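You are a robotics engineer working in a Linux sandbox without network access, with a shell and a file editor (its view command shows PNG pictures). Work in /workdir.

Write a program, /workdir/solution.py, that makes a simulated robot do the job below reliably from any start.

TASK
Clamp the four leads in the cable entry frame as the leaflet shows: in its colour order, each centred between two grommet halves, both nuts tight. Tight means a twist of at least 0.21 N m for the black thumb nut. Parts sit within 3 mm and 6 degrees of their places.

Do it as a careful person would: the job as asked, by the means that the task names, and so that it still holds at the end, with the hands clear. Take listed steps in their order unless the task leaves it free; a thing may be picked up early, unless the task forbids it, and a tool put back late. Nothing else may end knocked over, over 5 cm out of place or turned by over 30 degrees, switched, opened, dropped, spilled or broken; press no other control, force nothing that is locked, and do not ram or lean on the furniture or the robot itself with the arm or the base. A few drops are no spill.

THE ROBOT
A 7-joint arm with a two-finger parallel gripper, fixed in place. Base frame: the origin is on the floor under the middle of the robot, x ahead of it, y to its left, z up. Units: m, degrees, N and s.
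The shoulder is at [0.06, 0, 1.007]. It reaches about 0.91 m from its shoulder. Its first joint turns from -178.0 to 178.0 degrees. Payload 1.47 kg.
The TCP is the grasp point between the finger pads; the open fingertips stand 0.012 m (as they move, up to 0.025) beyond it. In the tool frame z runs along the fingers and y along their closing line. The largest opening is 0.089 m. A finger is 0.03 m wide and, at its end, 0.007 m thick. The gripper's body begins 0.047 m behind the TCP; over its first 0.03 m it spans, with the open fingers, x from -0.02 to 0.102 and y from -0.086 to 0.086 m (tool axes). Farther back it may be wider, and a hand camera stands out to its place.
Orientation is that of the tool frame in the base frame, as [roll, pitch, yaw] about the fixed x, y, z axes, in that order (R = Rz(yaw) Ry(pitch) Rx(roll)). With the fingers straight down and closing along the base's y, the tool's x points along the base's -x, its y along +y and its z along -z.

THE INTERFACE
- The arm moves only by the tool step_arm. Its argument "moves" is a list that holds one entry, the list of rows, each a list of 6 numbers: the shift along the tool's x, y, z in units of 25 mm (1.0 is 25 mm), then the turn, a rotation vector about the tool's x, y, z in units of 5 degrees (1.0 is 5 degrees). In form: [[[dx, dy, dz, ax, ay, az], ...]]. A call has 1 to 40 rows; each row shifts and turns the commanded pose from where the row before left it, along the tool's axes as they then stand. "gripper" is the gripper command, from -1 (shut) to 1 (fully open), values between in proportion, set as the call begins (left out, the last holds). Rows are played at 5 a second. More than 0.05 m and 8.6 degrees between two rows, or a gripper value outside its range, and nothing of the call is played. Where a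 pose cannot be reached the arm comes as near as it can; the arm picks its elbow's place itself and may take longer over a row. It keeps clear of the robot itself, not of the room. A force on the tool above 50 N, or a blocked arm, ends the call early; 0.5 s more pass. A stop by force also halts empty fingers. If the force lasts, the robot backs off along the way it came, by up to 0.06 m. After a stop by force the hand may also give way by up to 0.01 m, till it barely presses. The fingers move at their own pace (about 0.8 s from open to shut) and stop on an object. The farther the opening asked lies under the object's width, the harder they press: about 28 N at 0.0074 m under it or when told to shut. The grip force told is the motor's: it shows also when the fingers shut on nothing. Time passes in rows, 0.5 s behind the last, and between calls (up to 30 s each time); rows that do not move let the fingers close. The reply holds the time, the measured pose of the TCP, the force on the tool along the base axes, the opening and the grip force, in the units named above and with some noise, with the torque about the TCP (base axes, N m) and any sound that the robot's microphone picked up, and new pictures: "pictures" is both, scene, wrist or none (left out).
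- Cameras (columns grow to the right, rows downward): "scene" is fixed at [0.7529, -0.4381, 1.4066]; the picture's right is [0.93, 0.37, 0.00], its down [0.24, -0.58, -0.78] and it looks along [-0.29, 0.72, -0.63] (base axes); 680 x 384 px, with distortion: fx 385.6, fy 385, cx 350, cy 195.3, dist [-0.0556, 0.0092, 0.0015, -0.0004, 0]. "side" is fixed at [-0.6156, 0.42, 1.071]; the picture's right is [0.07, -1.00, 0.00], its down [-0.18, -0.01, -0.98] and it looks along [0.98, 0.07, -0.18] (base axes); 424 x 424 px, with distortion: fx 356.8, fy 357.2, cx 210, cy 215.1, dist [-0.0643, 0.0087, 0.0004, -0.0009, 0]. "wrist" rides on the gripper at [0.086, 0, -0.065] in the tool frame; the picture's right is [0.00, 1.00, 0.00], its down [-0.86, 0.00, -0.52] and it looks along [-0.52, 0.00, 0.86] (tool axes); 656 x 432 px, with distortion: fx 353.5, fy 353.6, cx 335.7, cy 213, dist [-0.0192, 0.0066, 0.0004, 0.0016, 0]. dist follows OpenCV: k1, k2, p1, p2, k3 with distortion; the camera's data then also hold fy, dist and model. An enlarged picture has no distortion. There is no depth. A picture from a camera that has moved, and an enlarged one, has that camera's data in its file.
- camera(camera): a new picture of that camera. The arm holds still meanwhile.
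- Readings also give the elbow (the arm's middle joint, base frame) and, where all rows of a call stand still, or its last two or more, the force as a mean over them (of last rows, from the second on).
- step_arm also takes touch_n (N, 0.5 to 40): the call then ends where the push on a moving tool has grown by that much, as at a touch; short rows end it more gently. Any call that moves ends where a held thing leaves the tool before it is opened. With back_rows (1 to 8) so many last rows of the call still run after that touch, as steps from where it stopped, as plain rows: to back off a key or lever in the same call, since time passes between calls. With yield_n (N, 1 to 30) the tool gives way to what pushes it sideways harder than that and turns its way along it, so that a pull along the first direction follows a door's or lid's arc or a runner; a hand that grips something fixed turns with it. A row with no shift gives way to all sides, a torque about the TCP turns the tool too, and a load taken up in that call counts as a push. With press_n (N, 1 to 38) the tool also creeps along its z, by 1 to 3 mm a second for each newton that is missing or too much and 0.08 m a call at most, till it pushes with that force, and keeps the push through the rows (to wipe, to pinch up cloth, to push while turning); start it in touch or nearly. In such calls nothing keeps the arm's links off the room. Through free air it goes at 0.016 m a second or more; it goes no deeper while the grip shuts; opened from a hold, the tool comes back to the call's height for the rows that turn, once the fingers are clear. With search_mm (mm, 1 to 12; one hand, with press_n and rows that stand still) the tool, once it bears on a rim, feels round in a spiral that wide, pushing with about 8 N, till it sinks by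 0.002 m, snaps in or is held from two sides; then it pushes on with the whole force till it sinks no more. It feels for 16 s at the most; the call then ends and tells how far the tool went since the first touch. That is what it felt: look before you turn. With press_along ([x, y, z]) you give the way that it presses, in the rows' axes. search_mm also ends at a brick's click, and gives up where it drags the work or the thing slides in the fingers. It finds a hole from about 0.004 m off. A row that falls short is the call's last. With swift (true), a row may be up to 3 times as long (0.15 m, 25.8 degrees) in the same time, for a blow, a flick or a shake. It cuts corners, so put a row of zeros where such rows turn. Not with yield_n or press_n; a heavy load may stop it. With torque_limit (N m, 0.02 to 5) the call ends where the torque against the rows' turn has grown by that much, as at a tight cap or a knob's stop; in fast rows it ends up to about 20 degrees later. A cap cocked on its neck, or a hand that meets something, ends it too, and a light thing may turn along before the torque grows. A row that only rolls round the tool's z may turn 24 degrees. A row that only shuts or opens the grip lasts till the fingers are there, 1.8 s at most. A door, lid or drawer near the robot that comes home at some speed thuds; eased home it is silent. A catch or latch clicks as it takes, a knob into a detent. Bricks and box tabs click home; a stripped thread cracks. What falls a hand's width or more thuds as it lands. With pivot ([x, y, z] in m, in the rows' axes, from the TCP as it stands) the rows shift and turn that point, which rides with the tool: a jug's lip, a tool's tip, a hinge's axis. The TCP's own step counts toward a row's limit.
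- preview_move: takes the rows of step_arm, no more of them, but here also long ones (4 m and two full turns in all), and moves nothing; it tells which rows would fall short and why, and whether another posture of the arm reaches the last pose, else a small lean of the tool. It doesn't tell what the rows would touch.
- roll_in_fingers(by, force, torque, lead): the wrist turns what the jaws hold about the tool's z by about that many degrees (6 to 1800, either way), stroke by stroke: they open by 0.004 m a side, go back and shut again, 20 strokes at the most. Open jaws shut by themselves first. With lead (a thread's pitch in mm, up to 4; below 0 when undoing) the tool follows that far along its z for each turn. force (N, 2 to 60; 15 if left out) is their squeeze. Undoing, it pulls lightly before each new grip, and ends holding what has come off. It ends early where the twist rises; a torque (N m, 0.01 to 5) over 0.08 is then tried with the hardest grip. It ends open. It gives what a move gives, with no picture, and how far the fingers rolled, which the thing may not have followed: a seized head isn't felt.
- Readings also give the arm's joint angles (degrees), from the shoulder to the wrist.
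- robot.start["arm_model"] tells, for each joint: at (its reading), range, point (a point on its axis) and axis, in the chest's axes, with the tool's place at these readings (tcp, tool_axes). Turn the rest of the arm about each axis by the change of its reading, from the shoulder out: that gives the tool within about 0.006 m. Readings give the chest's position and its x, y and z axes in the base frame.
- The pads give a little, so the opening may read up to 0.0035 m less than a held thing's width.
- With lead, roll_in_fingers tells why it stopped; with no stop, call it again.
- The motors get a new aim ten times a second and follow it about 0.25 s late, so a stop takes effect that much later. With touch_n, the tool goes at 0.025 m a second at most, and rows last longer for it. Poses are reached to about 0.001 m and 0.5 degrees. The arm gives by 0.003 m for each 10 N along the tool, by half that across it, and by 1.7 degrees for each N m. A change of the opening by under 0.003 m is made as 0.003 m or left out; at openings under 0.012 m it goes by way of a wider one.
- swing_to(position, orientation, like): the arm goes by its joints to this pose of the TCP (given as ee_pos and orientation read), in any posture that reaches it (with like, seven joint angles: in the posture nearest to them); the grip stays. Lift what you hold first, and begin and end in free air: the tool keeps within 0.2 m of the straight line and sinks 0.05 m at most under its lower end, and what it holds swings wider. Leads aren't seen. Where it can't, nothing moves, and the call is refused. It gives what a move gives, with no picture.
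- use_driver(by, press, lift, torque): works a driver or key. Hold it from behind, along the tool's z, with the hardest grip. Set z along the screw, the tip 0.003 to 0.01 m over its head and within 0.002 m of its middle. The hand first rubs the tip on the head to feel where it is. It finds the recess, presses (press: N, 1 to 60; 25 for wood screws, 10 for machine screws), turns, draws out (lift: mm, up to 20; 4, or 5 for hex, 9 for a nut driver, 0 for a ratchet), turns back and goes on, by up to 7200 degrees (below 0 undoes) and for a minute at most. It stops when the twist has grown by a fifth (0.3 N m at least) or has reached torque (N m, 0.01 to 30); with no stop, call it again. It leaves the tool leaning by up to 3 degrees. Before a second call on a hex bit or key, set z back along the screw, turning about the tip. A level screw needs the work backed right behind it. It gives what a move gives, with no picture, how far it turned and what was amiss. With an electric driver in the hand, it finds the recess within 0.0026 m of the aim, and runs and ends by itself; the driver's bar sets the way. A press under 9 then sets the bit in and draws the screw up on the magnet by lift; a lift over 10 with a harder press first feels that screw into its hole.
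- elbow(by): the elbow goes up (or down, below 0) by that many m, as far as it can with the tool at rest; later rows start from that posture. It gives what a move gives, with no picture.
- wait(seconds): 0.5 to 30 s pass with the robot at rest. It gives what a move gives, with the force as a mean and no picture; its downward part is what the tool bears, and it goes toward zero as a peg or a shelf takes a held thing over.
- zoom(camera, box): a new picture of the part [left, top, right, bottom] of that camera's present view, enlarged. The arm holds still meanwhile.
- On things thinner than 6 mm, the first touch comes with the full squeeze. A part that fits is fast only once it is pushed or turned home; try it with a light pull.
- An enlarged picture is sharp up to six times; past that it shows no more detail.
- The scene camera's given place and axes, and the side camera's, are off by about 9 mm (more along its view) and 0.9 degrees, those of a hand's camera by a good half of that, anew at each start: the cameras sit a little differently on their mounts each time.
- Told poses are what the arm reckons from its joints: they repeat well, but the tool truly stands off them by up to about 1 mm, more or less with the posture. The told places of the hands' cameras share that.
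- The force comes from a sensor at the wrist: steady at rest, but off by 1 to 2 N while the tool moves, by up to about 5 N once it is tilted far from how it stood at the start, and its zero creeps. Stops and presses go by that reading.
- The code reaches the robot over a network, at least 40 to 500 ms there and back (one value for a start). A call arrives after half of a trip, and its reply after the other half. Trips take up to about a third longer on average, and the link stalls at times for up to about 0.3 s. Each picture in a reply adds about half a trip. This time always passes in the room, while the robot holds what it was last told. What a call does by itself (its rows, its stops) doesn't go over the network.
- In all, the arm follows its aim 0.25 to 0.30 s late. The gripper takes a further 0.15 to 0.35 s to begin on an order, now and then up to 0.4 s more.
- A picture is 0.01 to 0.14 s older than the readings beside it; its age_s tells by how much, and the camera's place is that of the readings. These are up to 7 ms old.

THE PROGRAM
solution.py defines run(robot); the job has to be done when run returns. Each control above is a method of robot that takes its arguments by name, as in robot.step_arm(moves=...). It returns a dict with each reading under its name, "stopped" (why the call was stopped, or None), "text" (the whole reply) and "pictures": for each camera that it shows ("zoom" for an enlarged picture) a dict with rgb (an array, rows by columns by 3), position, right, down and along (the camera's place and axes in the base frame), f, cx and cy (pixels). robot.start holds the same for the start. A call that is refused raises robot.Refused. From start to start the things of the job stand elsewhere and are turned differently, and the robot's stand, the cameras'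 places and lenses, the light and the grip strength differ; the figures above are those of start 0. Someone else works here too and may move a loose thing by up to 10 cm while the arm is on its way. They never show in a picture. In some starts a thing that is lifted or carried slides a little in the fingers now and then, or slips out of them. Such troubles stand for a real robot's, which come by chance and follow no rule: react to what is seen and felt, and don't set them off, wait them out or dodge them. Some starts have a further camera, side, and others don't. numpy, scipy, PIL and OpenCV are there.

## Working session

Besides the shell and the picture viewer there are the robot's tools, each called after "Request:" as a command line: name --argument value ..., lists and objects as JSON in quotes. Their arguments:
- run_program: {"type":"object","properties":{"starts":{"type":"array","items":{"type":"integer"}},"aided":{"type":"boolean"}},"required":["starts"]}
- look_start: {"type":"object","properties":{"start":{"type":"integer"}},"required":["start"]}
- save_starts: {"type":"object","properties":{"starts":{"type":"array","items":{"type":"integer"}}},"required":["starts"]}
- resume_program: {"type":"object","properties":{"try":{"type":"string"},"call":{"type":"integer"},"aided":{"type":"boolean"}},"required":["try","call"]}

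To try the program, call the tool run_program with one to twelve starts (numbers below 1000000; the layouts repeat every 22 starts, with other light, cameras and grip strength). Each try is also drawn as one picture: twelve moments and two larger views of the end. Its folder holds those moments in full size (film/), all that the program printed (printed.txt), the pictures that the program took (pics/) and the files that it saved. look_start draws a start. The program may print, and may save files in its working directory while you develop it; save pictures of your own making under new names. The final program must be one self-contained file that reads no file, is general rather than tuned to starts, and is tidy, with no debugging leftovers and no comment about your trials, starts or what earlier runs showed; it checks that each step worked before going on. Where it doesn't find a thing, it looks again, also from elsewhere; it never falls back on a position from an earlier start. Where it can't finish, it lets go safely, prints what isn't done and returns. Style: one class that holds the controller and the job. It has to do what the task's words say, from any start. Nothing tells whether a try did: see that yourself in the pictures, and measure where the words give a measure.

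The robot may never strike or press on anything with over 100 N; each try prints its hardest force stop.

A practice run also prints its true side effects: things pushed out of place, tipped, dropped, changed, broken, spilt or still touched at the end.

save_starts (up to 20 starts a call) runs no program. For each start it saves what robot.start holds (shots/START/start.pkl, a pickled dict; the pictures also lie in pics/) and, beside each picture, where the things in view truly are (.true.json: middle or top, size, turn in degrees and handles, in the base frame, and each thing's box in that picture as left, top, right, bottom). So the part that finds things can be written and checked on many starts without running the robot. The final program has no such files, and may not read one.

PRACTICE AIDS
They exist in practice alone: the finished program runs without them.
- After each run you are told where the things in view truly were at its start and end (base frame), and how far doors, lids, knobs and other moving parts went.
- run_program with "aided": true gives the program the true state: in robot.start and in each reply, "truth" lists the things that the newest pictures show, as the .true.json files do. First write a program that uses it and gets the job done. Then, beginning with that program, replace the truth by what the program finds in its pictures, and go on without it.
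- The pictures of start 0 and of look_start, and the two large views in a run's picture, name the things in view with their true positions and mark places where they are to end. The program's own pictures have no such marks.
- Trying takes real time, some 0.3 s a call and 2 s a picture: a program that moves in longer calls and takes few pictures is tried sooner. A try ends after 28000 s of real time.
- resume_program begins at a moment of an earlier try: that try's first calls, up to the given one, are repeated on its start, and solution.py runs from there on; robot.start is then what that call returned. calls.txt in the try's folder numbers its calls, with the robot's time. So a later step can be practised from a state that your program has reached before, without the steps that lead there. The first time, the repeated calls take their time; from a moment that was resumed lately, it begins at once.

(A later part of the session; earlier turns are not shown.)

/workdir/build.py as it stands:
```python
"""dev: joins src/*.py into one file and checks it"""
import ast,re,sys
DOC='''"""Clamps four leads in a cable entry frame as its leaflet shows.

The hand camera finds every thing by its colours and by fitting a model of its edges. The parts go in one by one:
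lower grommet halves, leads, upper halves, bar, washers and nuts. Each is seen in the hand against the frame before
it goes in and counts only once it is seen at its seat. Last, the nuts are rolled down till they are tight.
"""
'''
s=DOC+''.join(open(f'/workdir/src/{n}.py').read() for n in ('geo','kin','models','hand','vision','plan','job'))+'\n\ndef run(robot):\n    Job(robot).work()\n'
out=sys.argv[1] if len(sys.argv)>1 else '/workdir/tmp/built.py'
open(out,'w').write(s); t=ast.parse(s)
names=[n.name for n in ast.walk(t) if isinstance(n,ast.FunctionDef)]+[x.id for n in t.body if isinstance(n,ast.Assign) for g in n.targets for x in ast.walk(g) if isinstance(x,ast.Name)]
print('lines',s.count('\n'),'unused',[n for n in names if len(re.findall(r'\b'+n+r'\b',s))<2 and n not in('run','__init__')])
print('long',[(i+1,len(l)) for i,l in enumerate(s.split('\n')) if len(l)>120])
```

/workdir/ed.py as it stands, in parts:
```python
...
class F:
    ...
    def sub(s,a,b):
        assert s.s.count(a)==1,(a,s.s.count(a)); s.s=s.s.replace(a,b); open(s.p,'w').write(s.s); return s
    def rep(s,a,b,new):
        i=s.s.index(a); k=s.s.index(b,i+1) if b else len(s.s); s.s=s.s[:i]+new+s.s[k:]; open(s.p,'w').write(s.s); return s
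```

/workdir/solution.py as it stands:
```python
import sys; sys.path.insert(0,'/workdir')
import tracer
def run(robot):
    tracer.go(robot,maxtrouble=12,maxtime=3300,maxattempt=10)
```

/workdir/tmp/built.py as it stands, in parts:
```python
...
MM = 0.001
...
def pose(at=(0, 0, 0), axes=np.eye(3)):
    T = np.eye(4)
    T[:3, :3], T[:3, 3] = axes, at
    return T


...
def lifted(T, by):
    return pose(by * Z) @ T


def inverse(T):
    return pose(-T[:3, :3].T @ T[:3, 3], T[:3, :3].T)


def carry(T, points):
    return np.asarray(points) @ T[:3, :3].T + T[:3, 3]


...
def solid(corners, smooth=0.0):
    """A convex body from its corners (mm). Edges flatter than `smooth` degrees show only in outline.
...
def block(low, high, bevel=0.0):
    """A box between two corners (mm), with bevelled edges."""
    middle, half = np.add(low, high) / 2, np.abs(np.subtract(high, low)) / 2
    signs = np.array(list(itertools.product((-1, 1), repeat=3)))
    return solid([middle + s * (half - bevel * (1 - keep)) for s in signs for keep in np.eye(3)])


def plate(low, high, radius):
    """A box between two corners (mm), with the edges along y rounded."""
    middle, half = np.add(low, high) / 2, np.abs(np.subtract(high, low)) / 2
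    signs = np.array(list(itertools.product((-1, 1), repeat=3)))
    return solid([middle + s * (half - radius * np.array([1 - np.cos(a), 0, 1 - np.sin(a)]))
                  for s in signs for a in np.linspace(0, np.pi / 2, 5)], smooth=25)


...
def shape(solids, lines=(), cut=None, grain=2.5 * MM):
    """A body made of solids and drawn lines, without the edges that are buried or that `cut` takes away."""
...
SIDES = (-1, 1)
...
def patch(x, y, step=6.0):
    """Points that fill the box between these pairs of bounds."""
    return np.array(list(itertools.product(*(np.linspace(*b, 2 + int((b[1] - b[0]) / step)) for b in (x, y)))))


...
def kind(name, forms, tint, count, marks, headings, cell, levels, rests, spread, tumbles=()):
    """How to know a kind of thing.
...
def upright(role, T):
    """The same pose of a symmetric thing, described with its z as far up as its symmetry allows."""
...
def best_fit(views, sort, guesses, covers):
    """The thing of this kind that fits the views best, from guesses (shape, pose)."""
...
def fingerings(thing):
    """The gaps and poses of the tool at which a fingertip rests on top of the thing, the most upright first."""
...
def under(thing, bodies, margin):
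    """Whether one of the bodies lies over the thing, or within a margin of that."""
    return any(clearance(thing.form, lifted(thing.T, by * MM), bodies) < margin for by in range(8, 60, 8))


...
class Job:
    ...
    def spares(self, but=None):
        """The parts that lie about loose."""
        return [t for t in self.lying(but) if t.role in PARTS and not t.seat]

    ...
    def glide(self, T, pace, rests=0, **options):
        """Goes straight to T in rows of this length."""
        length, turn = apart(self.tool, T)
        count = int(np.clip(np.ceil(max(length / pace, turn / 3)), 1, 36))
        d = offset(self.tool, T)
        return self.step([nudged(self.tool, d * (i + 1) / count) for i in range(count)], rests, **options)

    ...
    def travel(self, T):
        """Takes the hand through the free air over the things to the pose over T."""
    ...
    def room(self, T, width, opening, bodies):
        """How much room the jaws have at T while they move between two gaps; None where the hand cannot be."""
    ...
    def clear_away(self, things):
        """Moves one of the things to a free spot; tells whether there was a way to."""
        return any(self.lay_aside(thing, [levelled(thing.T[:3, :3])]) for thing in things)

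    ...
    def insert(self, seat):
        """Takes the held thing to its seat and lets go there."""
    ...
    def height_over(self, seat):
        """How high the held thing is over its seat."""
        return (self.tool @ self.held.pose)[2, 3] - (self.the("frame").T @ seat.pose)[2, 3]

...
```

```bash
cd /workdir && cp -r src tmp/src_v6 && awk 'length>120 {print FILENAME": "FNR": "$0}' src/*.py; cat ed.py; cat tracer.py; cat hooks.py
```

```text
src/geo.py: 179:         solids += [Record(planes=s.planes @ inverse(T), middle=carry(T, s.middle), radius=s.radius) for s in other.solids]
src/hand.py: 31:                           ((14, tip - 29, (g + 5, g + 22)), (20, -47, (g, g + 42)), (20, -80, (5, g + 42))) for y in ys])]
src/job.py: 563:         Its rim has high spots that would spring out, so it is tried lightly and turned till the jaws shut far enough."""
src/job.py: 654:                 for shift in group if all(self.room(pose(share * shift) @ T, gap, gap, others) for share in (1, 0.6, 0.3)))
src/job.py: 669:         """Helps a thing that cannot be fitted from where it lies: turns it, moves it or a neighbour away, or drags it."""
src/job.py: 694:         self.travel(lifted(frame.T @ pose(np.r_[peek, 0] * MM) @ target @ inverse(self.held.pose), seat.entry + 20 * MM))
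src/job.py: 704:                 self.glide(lifted(self.tool, seat.lift - seat.press - self.height_over(seat)), 2 * MM, touch_n=seat.touch)
src/job.py: 773:         if attempt < 6 and self.clear_away(t for t in self.spares(but=thing) if under(t, [(thing.form, place)], 6 * MM)):
src/vision.py: 272:                           [(0.7, patch((-38, 38), (-2, 2))), ("black", 0.5, boots), (-0.6, patch((-30, 30), (-15, 15), 31))],
src/vision.py: 350:     return Record(kind=sort, name=sort.name, role=sort.role, form=form, T=upright(sort.role, T), grade=max(grades), seat=None)
src/vision.py: 389:         if strength > weakest * max(s for s, _ in seen) and sum(np.hypot(*(T - U)[:2, 3]) < 25 * MM for U in places) < 2:
src/vision.py: 393:     fits += [best_fit(views, sort, [(form, T) for form in sort.forms], covers) for name, T in hints if name == sort.name]
"""dev: small edit helpers"""
class F:
    def __init__(s,n): s.p=f'/workdir/src/{n}.py' if '.' not in n else '/workdir/'+n; s.s=open(s.p).read()
    def sub(s,a,b):
        assert s.s.count(a)==1,(a,s.s.count(a)); s.s=s.s.replace(a,b); open(s.p,'w').write(s.s); return s
    def rep(s,a,b,new):
        i=s.s.index(a); k=s.s.index(b,i+1) if b else len(s.s); s.s=s.s[:i]+new+s.s[k:]; open(s.p,'w').write(s.s); return s
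"""dev only: logs and overlays round the Job's methods"""
from dw import *
import dw, traceback
class Tr: pass
class Abort(Exception): pass
def install(robot, maxtrouble):
    os.makedirs('ov',exist_ok=True); log=open('log.txt','w',buffering=1); st=Tr(); st.calls=0; st.t=0; st.truth=None; st.t0=time.time(); st.troubles=0
    def say(*a): print(f'c{st.calls} t{st.t:.0f}',*a,file=log)
    class R:
        Refused=robot.Refused; start=robot.start
        def __getattr__(s,n):
            f=getattr(robot,n)
            def g(**k):
                try: o=f(**k)
                except robot.Refused as e: say('!REFUSED',n,e,k if n=='swing_to' else '',st.joints); raise
                st.calls+=1; st.t=o.get('time_s',st.t)
                if 'ee_pos' in o: st.before,st.last=getattr(st,'last',o),o; st.joints=o['joint angles']
                if o.get('truth'): st.truth=o['truth']
                if o.get('stopped'): say(('' if 'as much as was asked' in o['stopped'] or 'torque asked' in o['stopped'] else '!')+'STOP',n,o['stopped'].replace('the force on the tool changed by as much as was asked','touch').split('; the commanded')[0][:130])
                if 'sound' in o.get('text','') or 'heard' in o.get('text',''): say('!SOUND',[l for l in o['text'].split('\n') if 'sound' in l or 'heard' in l])
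                if n=='roll_in_fingers': say('roll',o.get('fingers rolled'),o.get('strokes'),o['ee_pos'],o['joint angles'][-1],o['torque'])
                return o
            return g
    def ov(tag,view,bodies,covers=()):
        cv2.imwrite(f'ov/{st.calls:04d}_{tag}.jpg',overlay(view,bodies,covers,gain=1.6),[1,90])
    def wrap(name,before=None,after=None):
        f=getattr(Job,name)
        def g(j,*a,**k):
            b=before(j,*a,**k) if before else None
            try: r=f(j,*a,**k)
            except RuntimeError as e:
                if not getattr(e,'told',0):
                    say('!TROUBLE',name,str(e).split('; the comm')[0]); e.told=1; st.troubles+=1; st.save()
                    if st.troubles>=maxtrouble: raise Abort()
                raise
            if after: after(j,r,b,*a,**k)
            return r
        setattr(Job,name,g)
    st.say,st.ov,st.wrap=say,ov,wrap
    import hooks; hooks.add(st,dw)
    return R(),st
def save(j,f):
    d={k:v for k,v in vars(j).items() if k!='robot'}; pickle.dump(d,open(f,'wb'))
def go(robot,state=None,main=None,maxtrouble=5,maxtime=2600,maxattempt=9):
    r,st=install(robot,maxtrouble); st.maxtime=maxtime; st.maxattempt=maxattempt
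    if state:
        j=Job.__new__(Job); vars(j).update(pickle.load(open(state,'rb'))); j.robot=r; st.calls=int(state.split('_')[-1][:-3]); st.last=robot.start
        K=catalogue(); new=seats([(j.steps[4+i].name,j.steps[i].name) for i in range(4)]) if len(j.steps)==17 else j.steps
        for a,b in zip(j.steps,new): vars(a).update(vars(b))
        j.kinds['nut'].forms[:]=K['nut'].forms
        for t in j.things:
            if t.role=='nut': t.form=K['nut'].forms[0]
        if 'ee_pos' in robot.start: j.read({**robot.start,'stopped':None})
    else: j=Job(r)
    st.save=lambda: (save(j,f'state_{st.calls}.pk'),pickle.dump(st.meta,open('meta.pk','wb')))
    try: main(j,st) if main else j.work()
    except Abort: print('ABORT')
    except Exception as e: open('exc.txt','w').write(traceback.format_exc()); print('EXC',repr(e))
    st.save()
    print('fitted',sum(bool(t.seat) for t in j.things),'tight',j.tightened,'calls',st.calls,'t',st.t,'real %.0f cpu %.0f'%(time.time()-st.t0,time.process_time()),'troubles',st.troubles)
def only(keep,tighten=True):
    """a main that fits only these seats"""
    def main(j,st):
        j.prepare(0); j.steps=[j.steps[i] for i in keep]; j.reviewed=True
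        if not tighten: Job.tighten=lambda j,n:None
        j.work()
    return main
def loose(j,st):
    """a main that leaves the nuts loose"""
    Job.tighten=lambda j,n:None
    j.work()
def dropping(drops,seed=0,upto=17,keep=None,recover=False):
    """a main that lets the parts for these seats fall on their way (list; repeats allowed)"""
    def main(j,st):
        rng=np.random.default_rng(seed); todo=list(drops); insert=Job.insert
        Job.tighten=lambda j,n:None
        if keep and not j.steps: j.prepare(0); j.steps=[j.steps[i] for i in keep]
        def ins(j,seat):
            i=[x is seat for x in j.steps].index(True)
            if i>=upto: raise Abort()
            if i not in todo: return insert(j,seat)
            todo.remove(i); f=rng.uniform(-.5,1); th=j.held.thing
            end=j.ending(th,inverse(j.held.pose),j.held.hold.width,alike(th.role,j.the('frame').T@seat.pose),seat.lift+3*MM)
            goal=j.raised(end.target@inverse(j.held.pose)); top=j.raised(j.tool)
            if f<0: d=offset(j.tool,top); j.glide(nudged(j.tool,d*min(1,-2*f)),15*MM); path=[]
            else:
                j.rise(); q=posture(j.chain,goal); q0=j.joints; qf=q0+(q-q0)*f; j.swing(forward(j.chain,qf)[0],qf)
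                path=[nudged(j.tool,offset(j.tool,goal)*[1,1,1,0,0,0]/max(apart(j.tool,goal)[0],.1)*.02*k) for k in range(1,5)]
            st.say('!DROP',th.name,'f %.2f'%f,'at',(carry(inverse(j.the('frame').T),(j.tool@j.held.pose)[:3,3])/MM).round())
            j.step(path,3,gripper=float(np.clip(2*(j.gap+.012)/OPEN-1,-1,1)))
        Job.insert=ins
        if recover: j.recover(1)
        j.work()
    return main
from dw import *
def add(st,dw):
    say,ov,wrap=st.say,st.ov,st.wrap
    def desc(j,t): return '%s r%.0f a%.0f z%.1f t%.0f'%(t.name,100*np.linalg.norm(t.T[:2,3]-[.06,0]),heading(t.T[:3,3]-[.06,0,0]),(t.T[2,3]-j.bench)/MM,angle(t.T[:3,2],Z))
    def miss(j): return [n for n,k in j.kinds.items() if missing(j.things,k)]
    def a_zoom(j,v,b,box): st.view=v; st.meta[st.calls]=dict(tool=v.tool,gap=v.gap,held=j.held and (j.held.thing.name,j.held.pose),things=[(t.name,t.kind.forms.index(t.form) if len(t.kind.forms)>1 and t.form.high[0]>1 else int(t.role=='lead' and t.form.high[0]<.009),t.T,bool(t.seat)) for t in j.things])
    st.meta={}; wrap('zoom',after=a_zoom)
    def a_prep(j,r,b,*a): say('!bench',round(j.bench,4),'facing',round(j.facing),'missing',miss(j),'weak',[(t.name,round(float(t.grade),2)) for t in j.things if t.grade<1.25 and t.role not in('rack','tray')]); st.save()
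    wrap('prepare',after=a_prep)
    def a_take(j,r,b,*a,**k):
        new=[t for t in j.things if not any(t is u for u in b)]
        if j.steps and len(new)<4: say('!found',[desc(j,t)+' g%.2f'%t.grade for t in new],'missing',miss(j))
    wrap('take_in',lambda j,*a,**k:list(j.things),a_take)
    b_=[0]
    wrap('seat',lambda j,t,s:(b_.__setitem__(0,t.seat),inverse(j.the('frame').T)@t.T)[1],lambda j,r,b,t,s:s and (say('SEAT' if not b_[0] else 'reseat',[x is s for x in j.steps].index(True),t.name,d6(lined_up(t.role,b,s.pose),b)),st.save()))
    def b_refit(j,views,t,*a):
        s=best_fit(views,t.kind,[body(t)],covering(j.lying(but=t),t.name)); return t.T,s.grade
    def a_refit(j,r,b,views,t,*a):
        say(('!'*int(b[1]<1.25 and t.role not in('rack','tray'))+'refit' if r else '!'*int(b[1]>0)+'refit failed'),len(views),desc(j,t),'g%.2f'%b[1],'d',d6(b[0],lined_up(t.role,b[0],t.T)))
        cv2.imwrite(f'ov/{st.calls:04d}_refit_{t.role}.jpg',np.hstack([overlay(v,[body(t)],covering(j.lying(but=t),t.name),gain=1.6) for v in views[:2]]))
    wrap('refit',b_refit,a_refit)
    def a_plan(j,w,b,t,*a,**k):
        say(('' if not w or w.cost<45 else '!')+'plan %s %.1fs'%(t.name,time.time()-b),w and 'lean %.0f/%.0f extra %.0f cost %.0f pinch %d at %s'%(angle((t.T@w.hold.pose)[:3,2],-Z),angle((w.target@w.hold.pose)[:3,2],-Z),(w.opening-w.hold.width)/MM,w.cost,w.hold.pinch,(carry(w.hold.pose,[0,0,fingertip(w.hold.width)])/MM).round(1)))
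    wrap('plan',lambda *a,**k:time.time(),a_plan)
    def a_pick(j,r,b,t,w):
        say('picked d',d6(b,t.T),'gap %.1f'%(j.gap/MM)); ov('pick',st.view,[body(t)])
    wrap('pick',lambda j,t,w:t.T,a_pick)
    def a_load(j,r,b,v):
        s=support([v],*j.load(v.tool)[0],blur=.2); say(('!' if np.mean(s)<.42 or apart(b,j.held.pose)[0]>2*MM else '')+'load',j.held.thing.role,d6(b,j.held.pose),'s%.2f w%.2f'%s,'gap %.1f'%(j.gap/MM))
    wrap('see_load',lambda j,v:j.held.pose,a_load)
    def a_frame(j,r,b,vs):
        c=j.strays(); F=j.the('frame'); s=support(vs,*body(F),c); say(('!' if apart(b,F.T)[0]>2.5*MM or s[1]<.42 else '')+'frame d',d6(b,F.T,b[:3,:3]),'z %.2f'%((F.T[2,3]-j.bench)/MM),'s%.2f w%.2f'%s)
        if j.held: (setattr(vs[0],'covers',vs[0].covers[:1]),ov('frame',vs[0],[body(F)]+j.load(vs[0].tool),[]))
    wrap('see_frame',lambda j,*a:j.the('frame').T,a_frame)
    def a_ff(j,r,b,vs): say('!'*int(apart(b,j.the('frame').T)[0]>2*MM)+'find_frame d',d6(b,j.the('frame').T,b[:3,:3]))
    wrap('find_frame',lambda j,*a:j.the('frame').T,a_ff)
    def wrench(j):
        R=j.the('frame').T[:3,:3]; o,b=st.last,st.before; F=np.subtract(o['contact_force'],b['contact_force']); M=np.subtract(o['torque'],b['torque'])
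        M=M+np.cross(j.tool[:3,3]-(j.tool@j.held.pose)[:3,3],F); return 'F',(F@R).round(1),'M',(M@R*1000).round()
    def a_glide(j,r,b,*a,**k):
        if r and j.held: say('   at',(carry(inverse(j.the('frame').T),(j.tool@j.held.pose)[:3,3])/MM).round(1),*wrench(j))
    wrap('glide',None,a_glide)
    def b_grip(j,g):
        if 0: say('   before grip z %.2f'%((j.tool[2,3]+fingertip(j.gap)*j.tool[2,2]-j.bench)/MM),'F',st.last['contact_force'])
    def a_grip(j,r,b,g):
        if .017<g<.0204 and not g==.02: say('   after grip z %.2f'%((j.tool[2,3]+fingertip(j.gap)*j.tool[2,2]-j.bench)/MM),'F',st.last['contact_force'],'gap %.1f'%(j.gap/MM),st.last['gripper_force'])
    wrap('grip',b_grip,a_grip)
    def b_rel(j): say('release at',(carry(inverse(j.the('frame').T),(j.tool@j.held.pose)[:3,3])/MM).round(1),*wrench(j))
    wrap('release',b_rel)
    for n in ('survey','look_around','recover','put_away','lay_ready','tighten','perch','drag','draw_out','uncover','review','centre'): wrap(n,lambda j,*a,n=n,**k:say(('' if n in('tighten','review') else '!')+n,*[x for x in a if isinstance(x,int)]))
    wrap('clear_away',None,lambda j,r,b,*a:r and say('!cleared away'))
    def a_step(j,r,b,path,rests=0,**k):
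        if 'press_along' in k: say('   press z %.1f'%((lowest([(jaws(j.gap),j.tool)])-j.bench)/MM),st.last['contact_force'],'moved',(offset(b,j.tool)[:3]/MM).round(1))
    wrap('step',lambda j,*a,**k:j.tool,a_step)
    def b_adv(j,a):
        import tracer
        if st.t>st.maxtime or a>st.maxattempt: raise tracer.Abort()
    wrap('advance',b_adv)
    for n in ('insert','read_leaflet','travel','move','fill_seat','inspect'): wrap(n)
```

```bash
cd /workdir && cat > tmp/e1.py <<'EOF'
import sys; sys.path.insert(0,'/workdir')
from ed import F
F('geo').sub('''        solids += [Record(planes=s.planes @ inverse(T), middle=carry(T, s.middle), radius=s.radius) for s in other.solids]
''','''        solids += [Record(planes=s.planes @ inverse(T), middle=carry(T, s.middle), radius=s.radius)
                   for s in other.solids]
''')
F('hand').rep('''    solids = []
    for s in SIDES:
        solids += [plate((-16''','''    return shape(solids)


@functools.cache
def wrist''','''    link = ((14, tip - 29, (g + 5, g + 22)), (20, -47, (g, g + 42)), (20, -80, (5, g + 42)))
    solids = []
    for s in SIDES:
        solids += [plate((-16, s * g, tip - 42), (16, s * (g + 7), tip), 3.8),
                   block((-9, s * (g + 6), tip - 40), (9, s * (g + 13.5), tip - 12)),
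                   solid([(a * x, s * y, z) for a in SIDES for x, z, ys in link for y in ys])]
''')
j=F('job')
j.sub('''        Its rim has high spots that would spring out, so it is tried lightly and turned till the jaws shut far enough."""''',
'''        Held by the high spots of its rim it would spring out, so the hand turns till the jaws shut far enough."""''')
j.sub('''        ways = ((gap, T, shift) for group in (shifts[:3], shifts[3:15]) if group
                for gap, T in fingerings(thing) if self.room(T, gap, gap, others)
                for shift in group if all(self.room(pose(share * shift) @ T, gap, gap, others) for share in (1, 0.6, 0.3)))
''','''        ways = ((gap, T, shift) for group in (shifts[:3], shifts[3:15]) if group
                for gap, T in fingerings(thing) if self.room(T, gap, gap, others) for shift in group
                if all(self.room(pose(share * shift) @ T, gap, gap, others) for share in (1, 0.6, 0.3)))
''')
j.sub('''"""Helps a thing that cannot be fitted from where it lies: turns it, moves it or a neighbour away, or drags it."""''',
'''"""Turns or moves a thing that cannot be fitted from where it lies, or moves a neighbour out of its way."""''')
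j.sub('''        self.travel(lifted(frame.T @ pose(np.r_[peek, 0] * MM) @ target @ inverse(self.held.pose), seat.entry + 20 * MM))
''','''        self.travel(frame.T @ pose(np.r_[peek, 20] * MM + seat.entry * Z) @ target @ inverse(self.held.pose))
''')
j.sub('''                self.glide(lifted(self.tool, seat.lift - seat.press - self.height_over(seat)), 2 * MM, touch_n=seat.touch)
''','''                depth = self.height_over(seat) - seat.lift + seat.press
                self.glide(lifted(self.tool, -depth), 2 * MM, touch_n=seat.touch)
''')
j.sub('''        if attempt < 6 and self.clear_away(t for t in self.spares(but=thing) if under(t, [(thing.form, place)], 6 * MM)):
''','''        in_the_way = [t for t in self.spares(but=thing) if under(t, [(thing.form, place)], 6 * MM)]
        if attempt < 6 and self.clear_away(in_the_way):
''')
v=F('vision')
v.sub('''        kinds.append(kind(colour + " lead", forms, colour, 1,
                          [(0.7, patch((-38, 38), (-2, 2))), ("black", 0.5, boots), (-0.6, patch((-30, 30), (-15, 15), 31))],
''','''        kinds.append(kind(colour + " lead", forms, colour, 1, [(0.7, cable), ("black", 0.5, boots), (-0.6, beside)],
''')
v.sub('''    boots = np.vstack([patch((50 * s''','''    cable, beside = patch((-38, 38), (-2, 2)), patch((-30, 30), (-15, 15), 31)
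    boots = np.vstack([patch((50 * s''')
v.sub('''    return Record(kind=sort, name=sort.name, role=sort.role, form=form, T=upright(sort.role, T), grade=max(grades), seat=None)
''','''    return Record(kind=sort, name=sort.name, role=sort.role, form=form, T=upright(sort.role, T), grade=max(grades),
                  seat=None)
''')
v.sub('''        if strength > weakest * max(s for s, _ in seen) and sum(np.hypot(*(T - U)[:2, 3]) < 25 * MM for U in places) < 2:
''','''        crowded = sum(np.hypot(*(T - U)[:2, 3]) < 25 * MM for U in places) > 1
        if strength > weakest * max(s for s, _ in seen) and not crowded:
''')
v.sub('''    fits += [best_fit(views, sort, [(form, T) for form in sort.forms], covers) for name, T in hints if name == sort.name]
''','''    fits += [best_fit(views, sort, [(form, T) for form in sort.forms], covers)
             for name, T in hints if name == sort.name]
''')
j=F('job')
j.sub('''            except (RuntimeError, self.robot.Refused) as error:
                trouble = error''','''            except (RuntimeError, ValueError, self.robot.Refused) as error:
                trouble = error''')
j.sub('''        except (RuntimeError, self.robot.Refused) as error:
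            undone.append''','''        except (RuntimeError, ValueError, self.robot.Refused) as error:
            undone.append''')
EOF
python3 tmp/e1.py && cp solution.py sol_dev.py && python3 build.py solution.py && python3 -m pyflakes solution.py 2>&1 | head; cat py; python3 -c "import solution"
```

```text
lines 2059 unused []
long []
python3.13: No module named pyflakes
#!/bin/bash
cd /workdir; PYTHONPATH=/workdir:$PYTHONPATH exec python "$@"
```

Request:
run_program --starts '[155,156,158,160,162,163,164,165,167,172,174,175]'

```text
start 155: the program ran to its end; ended at 1828 s after 803 calls; force stops 0; side effects: none; picture: runs/046_start155/film.png
truly, at the start (base frame, m): 
truly, at the end (base frame, m): cable entry frame middle [0.487, 0.33, 0.782], turned -93.0 degrees; orange sample lead middle [0.49, 0.402, 0.777], turned -93.0 degrees; blue grommet half middle [0.491, 0.402, 0.769], turned 87.0 degrees; blue grommet half middle [0.485, 0.306, 0.787], turned 87.0 degrees; yellow sample lead middle [0.488, 0.354, 0.777], turned -93.0 degrees; black grommet half middle [0.488, 0.354, 0.769], turned 87.0 degrees; black grommet half middle [0.482, 0.258, 0.787], turned 87.0 degrees; green sample lead middle [0.485, 0.306, 0.777], turned -93.0 degrees; blue grommet half middle [0.485, 0.306, 0.769], turned 87.0 degrees; blue grommet half middle [0.491, 0.401, 0.787], turned 87.0 degrees; white sample lead middle [0.482, 0.258, 0.777], turned 87.0 degrees; black grommet half middle [0.482, 0.257, 0.769], turned -93.0 degrees; black grommet half middle [0.488, 0.353, 0.787], turned 87.0 degrees; clamp bar middle [0.487, 0.329, 0.802], turned 87.0 degrees; brass washer middle [0.493, 0.43, 0.81], turned 124.0 degrees; brass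 washer middle [0.481, 0.229, 0.81], turned 129.0 degrees
Done.

start 156: the program ran to its end; ended at 1436 s after 758 calls; force stops 0; side effects: none; picture: runs/046_start156/film.png
truly, at the start (base frame, m): 
truly, at the end (base frame, m): cable entry frame middle [0.493, 0.3, 0.782], turned 68.0 degrees; orange sample lead middle [0.465, 0.233, 0.777], turned -112.0 degrees; blue grommet half middle [0.466, 0.233, 0.769], turned -112.0 degrees; blue grommet half middle [0.502, 0.322, 0.787], turned 67.0 degrees; yellow sample lead middle [0.483, 0.278, 0.777], turned -113.0 degrees; black grommet half middle [0.484, 0.277, 0.769], turned 67.0 degrees; black grommet half middle [0.52, 0.366, 0.787], turned 68.0 degrees; green sample lead middle [0.502, 0.321, 0.777], turned -112.0 degrees; blue grommet half middle [0.502, 0.321, 0.769], turned -112.0 degrees; blue grommet half middle [0.465, 0.233, 0.787], turned 67.0 degrees; white sample lead middle [0.519, 0.366, 0.777], turned -112.0 degrees; black grommet half middle [0.52, 0.366, 0.769], turned -112.0 degrees; black grommet half middle [0.484, 0.277, 0.787], turned 67.0 degrees; clamp bar middle [0.493, 0.299, 0.802], turned -112.0 degrees; black thumb nut middle [0.454, 0.206, 0.818], turned -173.0 degrees; black thumb nut middle [0.531, 0.393, 0.818], turned -54.0 degrees
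Done.

start 158: the program ran to its end; ended at 1399 s after 728 calls; force stops 0; side effects: none; picture: runs/046_start158/film.png
truly, at the start (base frame, m): 
truly, at the end (base frame, m): cable entry frame middle [0.47, 0.471, 0.782], turned 58.0 degrees; orange sample lead middle [0.43, 0.412, 0.777], turned -122.0 degrees; blue grommet half middle [0.483, 0.492, 0.769], turned -122.0 degrees; blue grommet half middle [0.483, 0.492, 0.787], turned 58.0 degrees; yellow sample lead middle [0.456, 0.451, 0.777], turned -122.0 degrees; black grommet half middle [0.457, 0.451, 0.769], turned -122.0 degrees; black grommet half middle [0.508, 0.533, 0.787], turned 58.0 degrees; green sample lead middle [0.482, 0.492, 0.777], turned -122.0 degrees; blue grommet half middle [0.432, 0.411, 0.769], turned -122.0 degrees; blue grommet half middle [0.432, 0.411, 0.787], turned 58.0 degrees; white sample lead middle [0.507, 0.533, 0.777], turned -122.0 degrees; black grommet half middle [0.508, 0.532, 0.769], turned -122.0 degrees; black grommet half middle [0.457, 0.451, 0.787], turned 58.0 degrees; clamp bar middle [0.47, 0.472, 0.802], turned 58.0 degrees; brass washer middle [0.416, 0.386, 0.81], turned 27.0 degrees; brass washer middle [0.524, 0.557, 0.81], turned 36.0 degrees
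Done.

start 160: the program ran to its end; ended at 1632 s after 805 calls; force stops 0; side effects: none; picture: runs/046_start160/film.png
truly, at the start (base frame, m): cable entry frame middle [0.327, 0.493, 0.782], turned 68.0 degrees; orange sample lead middle [0.131, 0.605, 0.765], turned -45.0 degrees; blue grommet half middle [0.236, 0.324, 0.749], turned 174.0 degrees; blue grommet half middle [0.588, 0.11, 0.749], turned -57.0 degrees; yellow sample lead middle [0.166, 0.569, 0.763], turned -45.0 degrees; black grommet half middle [0.42, 0.144, 0.749], turned -24.0 degrees; black grommet half middle [0.484, 0.021, 0.749], turned -77.0 degrees; green sample lead middle [0.058, 0.779, 0.751], turned -40.0 degrees; blue grommet half middle [0.68, 0.029, 0.749], turned -176.0 degrees; blue grommet half middle [0.441, 0.338, 0.749], turned -67.0 degrees; white sample lead middle [0.095, 0.64, 0.763], turned -45.0 degrees; black grommet half middle [0.569, -0.055, 0.749], turned 100.0 degrees; black grommet half middle [0.307, 0.221, 0.749], turned -71.0 degrees; clamp bar middle [0.537, 0.358, 0.756], turned -46.0 degrees; brass washer middle [0.507, 0.281, 0.756], turned -137.0 degrees; brass washer middle [0.548, 0.263, 0.747], turned -141.0 degrees
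truly, at the end (base frame, m): cable entry frame middle [0.326, 0.493, 0.782], turned 68.0 degrees; orange sample lead middle [0.3, 0.425, 0.777], turned -112.0 degrees; blue grommet half middle [0.3, 0.425, 0.769], turned -112.0 degrees; blue grommet half middle [0.335, 0.515, 0.787], turned 69.0 degrees; yellow sample lead middle [0.317, 0.471, 0.777], turned -112.0 degrees; black grommet half middle [0.318, 0.471, 0.769], turned -112.0 degrees; black grommet half middle [0.353, 0.559, 0.787], turned 69.0 degrees; green sample lead middle [0.336, 0.515, 0.777], turned -112.0 degrees; blue grommet half middle [0.335, 0.515, 0.769], turned -112.0 degrees; blue grommet half middle [0.3, 0.426, 0.787], turned 68.0 degrees; white sample lead middle [0.353, 0.56, 0.777], turned -112.0 degrees; black grommet half middle [0.354, 0.559, 0.769], turned 68.0 degrees; black grommet half middle [0.317, 0.471, 0.787], turned 68.0 degrees; clamp bar middle [0.327, 0.493, 0.802], turned -112.0 degrees; brass washer middle [0.289, 0.399, 0.81], turned 96.0 degrees; black thumb nut middle [0.289, 0.399, 0.818], turned 33.0 degrees
Done.

start 162: the program ran to its end; ended at 1474 s after 801 calls; force stops 0; side effects: none; picture: runs/046_start162/film.png
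truly, at the start (base frame, m): 
truly, at the end (base frame, m): cable entry frame middle [0.46, -0.043, 0.782], turned 179.0 degrees; orange sample lead middle [0.533, -0.043, 0.777], turned 179.0 degrees; blue grommet half middle [0.533, -0.044, 0.769], turned 179.0 degrees; blue grommet half middle [0.437, -0.043, 0.787], turned -1.0 degrees; yellow sample lead middle [0.484, -0.042, 0.777], turned -1.0 degrees; black grommet half middle [0.388, -0.042, 0.769], turned 179.0 degrees; black grommet half middle [0.389, -0.042, 0.787], turned -1.0 degrees; green sample lead middle [0.436, -0.043, 0.777], turned 179.0 degrees; blue grommet half middle [0.436, -0.043, 0.769], turned -1.0 degrees; blue grommet half middle [0.532, -0.044, 0.787], turned -1.0 degrees; white sample lead middle [0.389, -0.041, 0.777], turned 179.0 degrees; black grommet half middle [0.484, -0.044, 0.769], turned -1.0 degrees; black grommet half middle [0.485, -0.044, 0.787], turned -1.0 degrees; clamp bar middle [0.461, -0.043, 0.802], turned 179.0 degrees; brass washer middle [0.562, -0.045, 0.81], turned -5.0 degrees; brass washer middle [0.359, -0.042, 0.81], turned 123.0 degrees
Done.

start 163: the program ran to its end; ended at 1890 s after 966 calls; force stops 0; side effects: none; picture: runs/046_start163/film.png
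truly, at the start (base frame, m): 
truly, at the end (base frame, m): 
Not done: the yellow lead at -24 mm is not fitted; the green lead at 24 mm is not fitted; the white lead at 72 mm is not fitted; the blue half at -72 mm is not fitted; the blue half at -24 mm is not fitted; the blue half at 24 mm is not fitted; the black half at 72 mm is not fitted; the bar at 0 mm is not fitted; the washer at -101 mm is not fitted; the washer at 101 mm is not fitted; the nut at -101 mm is not fitted; the nut at 101 mm is not fitted; the nuts are not tight (the yellow lead is not well in the hand)

start 164: the program ran to its end; ended at 556 s after 397 calls; force stops 0; side effects: ef low2 is still touched; picture: runs/046_start164/film.png
truly, at the start (base frame, m): 
truly, at the end (base frame, m): 
Not done: the blue half at -24 mm is not fitted; the blue half at 24 mm is not fitted; the black half at 72 mm is not fitted; the orange lead at -72 mm is not fitted; the yellow lead at -24 mm is not fitted; the green lead at 24 mm is not fitted; the white lead at 72 mm is not fitted; the blue half at -72 mm is not fitted; the blue half at -24 mm is not fitted; the blue half at 24 mm is not fitted; the black half at 72 mm is not fitted; the bar at 0 mm is not fitted; the washer at -101 mm is not fitted; the washer at 101 mm is not fitted; the nut at -101 mm is not fitted; the nut at 101 mm is not fitted; the nuts are not tight (no way over the place); no way over the place

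start 165: the program ran to its end; ended at 1817 s after 1231 calls; force stops 0; side effects: ef washer0 is still touched; picture: runs/046_start165/film.png
truly, at the start (base frame, m): cable entry frame middle [0.5, 0.084, 0.782], turned -40.0 degrees; orange sample lead middle [0.47, 0.285, 0.765], turned -90.0 degrees; blue grommet half middle [0.744, -0.289, 0.749], turned 72.0 degrees; blue grommet half middle [0.343, -0.368, 0.749], turned -80.0 degrees; yellow sample lead middle [0.47, 0.235, 0.763], turned -90.0 degrees; black grommet half middle [0.471, -0.078, 0.749], turned -163.0 degrees; black grommet half middle [0.457, -0.452, 0.749], turned -128.0 degrees; green sample lead middle [0.47, 0.385, 0.765], turned -90.0 degrees; blue grommet half middle [0.385, -0.187, 0.749], turned 65.0 degrees; blue grommet half middle [0.319, -0.262, 0.749], turned -70.0 degrees; white sample lead middle [0.47, 0.335, 0.763], turned -90.0 degrees; black grommet half middle [0.339, -0.081, 0.749], turned -38.0 degrees; black grommet half middle [0.298, -0.171, 0.749], turned -114.0 degrees; clamp bar middle [0.59, -0.22, 0.759], turned -111.0 degrees; brass washer middle [0.504, -0.223, 0.752], turned 174.0 degrees; brass washer middle [0.506, -0.265, 0.756], turned 174.0 degrees
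truly, at the end (base frame, m): cable entry frame middle [0.5, 0.084, 0.782], turned -40.0 degrees; orange sample lead middle [0.444, 0.129, 0.777], turned -39.0 degrees; blue grommet half middle [0.518, 0.068, 0.769], turned -39.0 degrees; blue grommet half middle [0.519, 0.068, 0.787], turned -40.0 degrees; yellow sample lead middle [0.481, 0.099, 0.777], turned -39.0 degrees; black grommet half middle [0.481, 0.099, 0.769], turned 141.0 degrees; black grommet half middle [0.555, 0.038, 0.787], turned -39.0 degrees; green sample lead middle [0.518, 0.068, 0.777], turned -39.0 degrees; blue grommet half middle [0.444, 0.13, 0.769], turned -39.0 degrees; blue grommet half middle [0.444, 0.13, 0.787], turned -40.0 degrees; white sample lead middle [0.555, 0.038, 0.777], turned -39.0 degrees; black grommet half middle [0.555, 0.038, 0.769], turned 141.0 degrees; black grommet half middle [0.481, 0.099, 0.787], turned -39.0 degrees; clamp bar middle [0.499, 0.083, 0.802], turned 140.0 degrees; brass washer middle [0.441, 0.008, 0.936], turned -66.0 degrees; brass washer middle [0.506, -0.265, 0.756], turned 174.0 degrees
Not done: the washer at -101 mm is not fitted; the washer at 101 mm is not fitted; the nut at -101 mm is not fitted; the nut at 101 mm is not fitted; the nuts are not tight (no way over the place); no way over the place

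start 167: the program ran to its end; ended at 1531 s after 812 calls; force stops 0; side effects: none; picture: runs/046_start167/film.png
truly, at the start (base frame, m): 
truly, at the end (base frame, m): cable entry frame middle [0.399, 0.279, 0.782], turned -50.0 degrees; orange sample lead middle [0.351, 0.334, 0.777], turned -50.0 degrees; blue grommet half middle [0.352, 0.334, 0.769], turned -50.0 degrees; blue grommet half middle [0.414, 0.261, 0.787], turned -50.0 degrees; yellow sample lead middle [0.382, 0.297, 0.777], turned -50.0 degrees; black grommet half middle [0.383, 0.298, 0.769], turned -50.0 degrees; black grommet half middle [0.445, 0.224, 0.787], turned -50.0 degrees; green sample lead middle [0.414, 0.261, 0.777], turned -50.0 degrees; blue grommet half middle [0.414, 0.261, 0.769], turned -50.0 degrees; blue grommet half middle [0.352, 0.334, 0.787], turned 130.0 degrees; white sample lead middle [0.444, 0.223, 0.777], turned -50.0 degrees; black grommet half middle [0.445, 0.224, 0.769], turned -50.0 degrees; black grommet half middle [0.383, 0.298, 0.787], turned 130.0 degrees; clamp bar middle [0.399, 0.279, 0.802], turned 131.0 degrees; brass washer middle [0.334, 0.356, 0.81], turned 100.0 degrees; black thumb nut middle [0.334, 0.356, 0.818], turned 134.0 degrees
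Done.

start 172: the program ran to its end; ended at 1807 s after 831 calls; force stops 0; side effects: none; picture: runs/046_start172/film.png
truly, at the start (base frame, m): cable entry frame middle [0.53, -0.02, 0.782], turned -2.0 degrees; orange sample lead middle [0.546, 0.185, 0.761], turned 90.0 degrees; blue grommet half middle [0.309, -0.03, 0.749], turned 177.0 degrees; blue grommet half middle [0.392, -0.463, 0.749], turned -125.0 degrees; yellow sample lead middle [0.475, 0.096, 0.748], turned -80.0 degrees; black grommet half middle [0.39, -0.163, 0.749], turned 30.0 degrees; black grommet half middle [0.324, -0.469, 0.749], turned -115.0 degrees; green sample lead middle [0.492, 0.344, 0.75], turned -73.0 degrees; blue grommet half middle [0.341, -0.286, 0.749], turned -171.0 degrees; blue grommet half middle [0.415, -0.326, 0.749], turned -76.0 degrees; white sample lead middle [0.474, 0.262, 0.763], turned 96.0 degrees; black grommet half middle [0.517, -0.256, 0.749], turned 5.0 degrees; black grommet half middle [0.509, -0.172, 0.749], turned -104.0 degrees; clamp bar middle [0.616, -0.26, 0.749], turned -87.0 degrees; brass washer middle [0.507, -0.31, 0.756], turned 180.0 degrees; brass washer middle [0.552, -0.386, 0.747], turned -157.0 degrees
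truly, at the end (base frame, m): cable entry frame middle [0.53, -0.02, 0.782], turned -2.0 degrees; orange sample lead middle [0.458, -0.016, 0.777], turned 178.0 degrees; blue grommet half middle [0.458, -0.017, 0.769], turned 178.0 degrees; blue grommet half middle [0.554, -0.02, 0.787], turned -2.0 degrees; yellow sample lead middle [0.506, -0.018, 0.777], turned 178.0 degrees; black grommet half middle [0.506, -0.018, 0.769], turned -2.0 degrees; black grommet half middle [0.602, -0.022, 0.787], turned -2.0 degrees; green sample lead middle [0.554, -0.021, 0.777], turned -2.0 degrees; blue grommet half middle [0.554, -0.02, 0.769], turned 178.0 degrees; blue grommet half middle [0.458, -0.017, 0.787], turned -2.0 degrees; white sample lead middle [0.602, -0.021, 0.777], turned 178.0 degrees; black grommet half middle [0.602, -0.022, 0.769], turned -2.0 degrees; black grommet half middle [0.506, -0.018, 0.787], turned -2.0 degrees; clamp bar middle [0.53, -0.019, 0.802], turned 178.0 degrees; brass washer middle [0.429, -0.016, 0.81], turned 11.0 degrees; brass washer middle [0.631, -0.023, 0.81], turned 166.0 degrees
Done.

start 174: the program ran to its end; ended at 1633 s after 915 calls; force stops 0; side effects: none; picture: runs/046_start174/film.png
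truly, at the start (base frame, m): 
truly, at the end (base frame, m): cable entry frame middle [0.375, 0.414, 0.782], turned -43.0 degrees; orange sample lead middle [0.322, 0.463, 0.777], turned -43.0 degrees; blue grommet half middle [0.393, 0.398, 0.769], turned -43.0 degrees; blue grommet half middle [0.393, 0.398, 0.787], turned 137.0 degrees; yellow sample lead middle [0.357, 0.43, 0.777], turned -43.0 degrees; black grommet half middle [0.358, 0.431, 0.769], turned 137.0 degrees; black grommet half middle [0.428, 0.365, 0.787], turned -43.0 degrees; green sample lead middle [0.392, 0.397, 0.777], turned -43.0 degrees; blue grommet half middle [0.322, 0.464, 0.769], turned 137.0 degrees; blue grommet half middle [0.322, 0.463, 0.787], turned 137.0 degrees; white sample lead middle [0.428, 0.366, 0.777], turned -43.0 degrees; black grommet half middle [0.428, 0.366, 0.769], turned -43.0 degrees; black grommet half middle [0.357, 0.431, 0.787], turned 137.0 degrees; clamp bar middle [0.376, 0.414, 0.802], turned -43.0 degrees; brass washer middle [0.3, 0.484, 0.81], turned 116.0 degrees; brass washer middle [0.449, 0.346, 0.81], turned 150.0 degrees
Done.

start 175: the program ran to its end; ended at 1756 s after 826 calls; force stops 0; side effects: none; picture: runs/046_start175/film.png
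truly, at the start (base frame, m): 
truly, at the end (base frame, m): cable entry frame middle [0.33, 0.374, 0.782], turned 58.0 degrees; orange sample lead middle [0.291, 0.314, 0.777], turned -123.0 degrees; blue grommet half middle [0.343, 0.395, 0.769], turned -123.0 degrees; blue grommet half middle [0.291, 0.313, 0.787], turned 58.0 degrees; yellow sample lead middle [0.317, 0.354, 0.777], turned -122.0 degrees; black grommet half middle [0.317, 0.354, 0.769], turned 58.0 degrees; black grommet half middle [0.369, 0.435, 0.787], turned 58.0 degrees; green sample lead middle [0.342, 0.395, 0.777], turned -123.0 degrees; blue grommet half middle [0.291, 0.313, 0.769], turned -123.0 degrees; blue grommet half middle [0.343, 0.395, 0.787], turned 58.0 degrees; white sample lead middle [0.369, 0.435, 0.777], turned -122.0 degrees; black grommet half middle [0.369, 0.435, 0.769], turned -122.0 degrees; black grommet half middle [0.317, 0.354, 0.787], turned 58.0 degrees; clamp bar middle [0.33, 0.374, 0.802], turned -122.0 degrees; black thumb nut middle [0.276, 0.289, 0.818], turned 94.0 degrees; black thumb nut middle [0.384, 0.459, 0.818], turned 29.0 degrees
Done.
```

```bash
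cd /workdir && cp solution.py tmp/sol_046.py && ls runs/046_start164 && for s in 164 165; do echo == $s; tail -n 130 runs/046_start$s/calls.txt | cut -c1-200 | head -60; done
```

```text
calls.txt
film
film.png
pics
printed.txt
solution.py
== 164
268 388.8 s swing_to
269 390.4 s step_arm
270 390.6 s zoom
271 393.5 s step_arm
272 395.3 s swing_to
273 396.2 s step_arm
274 396.4 s zoom
275 398.4 s swing_to
276 399.3 s step_arm
277 399.5 s zoom
278 402.0 s step_arm
279 403.3 s swing_to
280 404.2 s step_arm
281 404.4 s zoom
282 406.6 s swing_to
283 407.5 s step_arm
284 407.7 s zoom
285 410.2 s step_arm
286 411.8 s swing_to
287 412.8 s step_arm
288 413.0 s zoom
289 415.3 s swing_to
290 416.9 s step_arm
291 417.1 s zoom
292 419.6 s step_arm
293 421.9 s swing_to
294 422.8 s step_arm
295 423.0 s zoom
296 425.8 s swing_to
297 426.7 s step_arm
298 426.9 s zoom
299 429.4 s step_arm
300 430.7 s swing_to
301 431.6 s step_arm
302 431.8 s zoom
303 433.9 s swing_to
304 434.8 s step_arm
305 435.0 s zoom
306 437.6 s step_arm
307 439.9 s swing_to
308 441.6 s step_arm
309 441.8 s zoom
310 444.1 s swing_to
311 445.7 s step_arm
312 445.9 s zoom
313 448.7 s step_arm
314 451.1 s swing_to
315 452.9 s step_arm
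316 453.0 s zoom
317 455.1 s swing_to
318 456.0 s step_arm
319 456.2 s zoom
320 458.8 s step_arm
321 460.3 s swing_to
322 461.1 s step_arm
323 461.3 s zoom
324 463.4 s swing_to
325 464.3 s step_arm
326 464.5 s zoom
327 467.1 s step_arm
== 165
1102 1624.6 s swing_to
1103 1625.4 s step_arm
1104 1625.5 s zoom
1105 1630.5 s step_arm
1106 1632.6 s swing_to
1107 1634.2 s step_arm
1108 1634.4 s zoom
1109 1636.7 s swing_to
1110 1638.3 s step_arm
1111 1638.4 s zoom
1112 1643.2 s step_arm
1113 1644.4 s swing_to
1114 1645.3 s step_arm
1115 1645.4 s zoom
1116 1647.3 s swing_to
1117 1648.1 s step_arm
1118 1648.2 s zoom
1119 1652.4 s step_arm
1120 1654.3 s swing_to
1121 1655.9 s step_arm
1122 1656.1 s zoom
1123 1657.9 s swing_to
1124 1658.7 s step_arm
1125 1658.9 s zoom
1126 1663.5 s step_arm
1127 1665.6 s swing_to
1128 1667.2 s step_arm
1129 1667.4 s zoom
1130 1669.1 s swing_to
1131 1670.0 s step_arm
1132 1670.2 s zoom
1133 1674.9 s step_arm
1134 1676.2 s swing_to
1135 1677.1 s step_arm
1136 1677.2 s zoom
1137 1679.2 s swing_to
1138 1680.1 s step_arm
1139 1680.2 s zoom
1140 1684.3 s step_arm
1141 1685.6 s swing_to
1142 1686.5 s step_arm
1143 1686.6 s zoom
1144 1688.4 s swing_to
1145 1689.3 s step_arm
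1146 1689.5 s zoom
1147 1693.9 s step_arm
1148 1695.2 s swing_to
1149 1696.1 s step_arm
1150 1696.2 s zoom
1151 1698.5 s swing_to
1152 1700.1 s step_arm
1153 1700.2 s zoom
1154 1703.6 s step_arm
1155 1705.0 s swing_to
1156 1705.9 s step_arm
1157 1706.0 s zoom
1158 1707.9 s swing_to
1159 1708.8 s step_arm
1160 1708.9 s zoom
1161 1712.2 s step_arm
```

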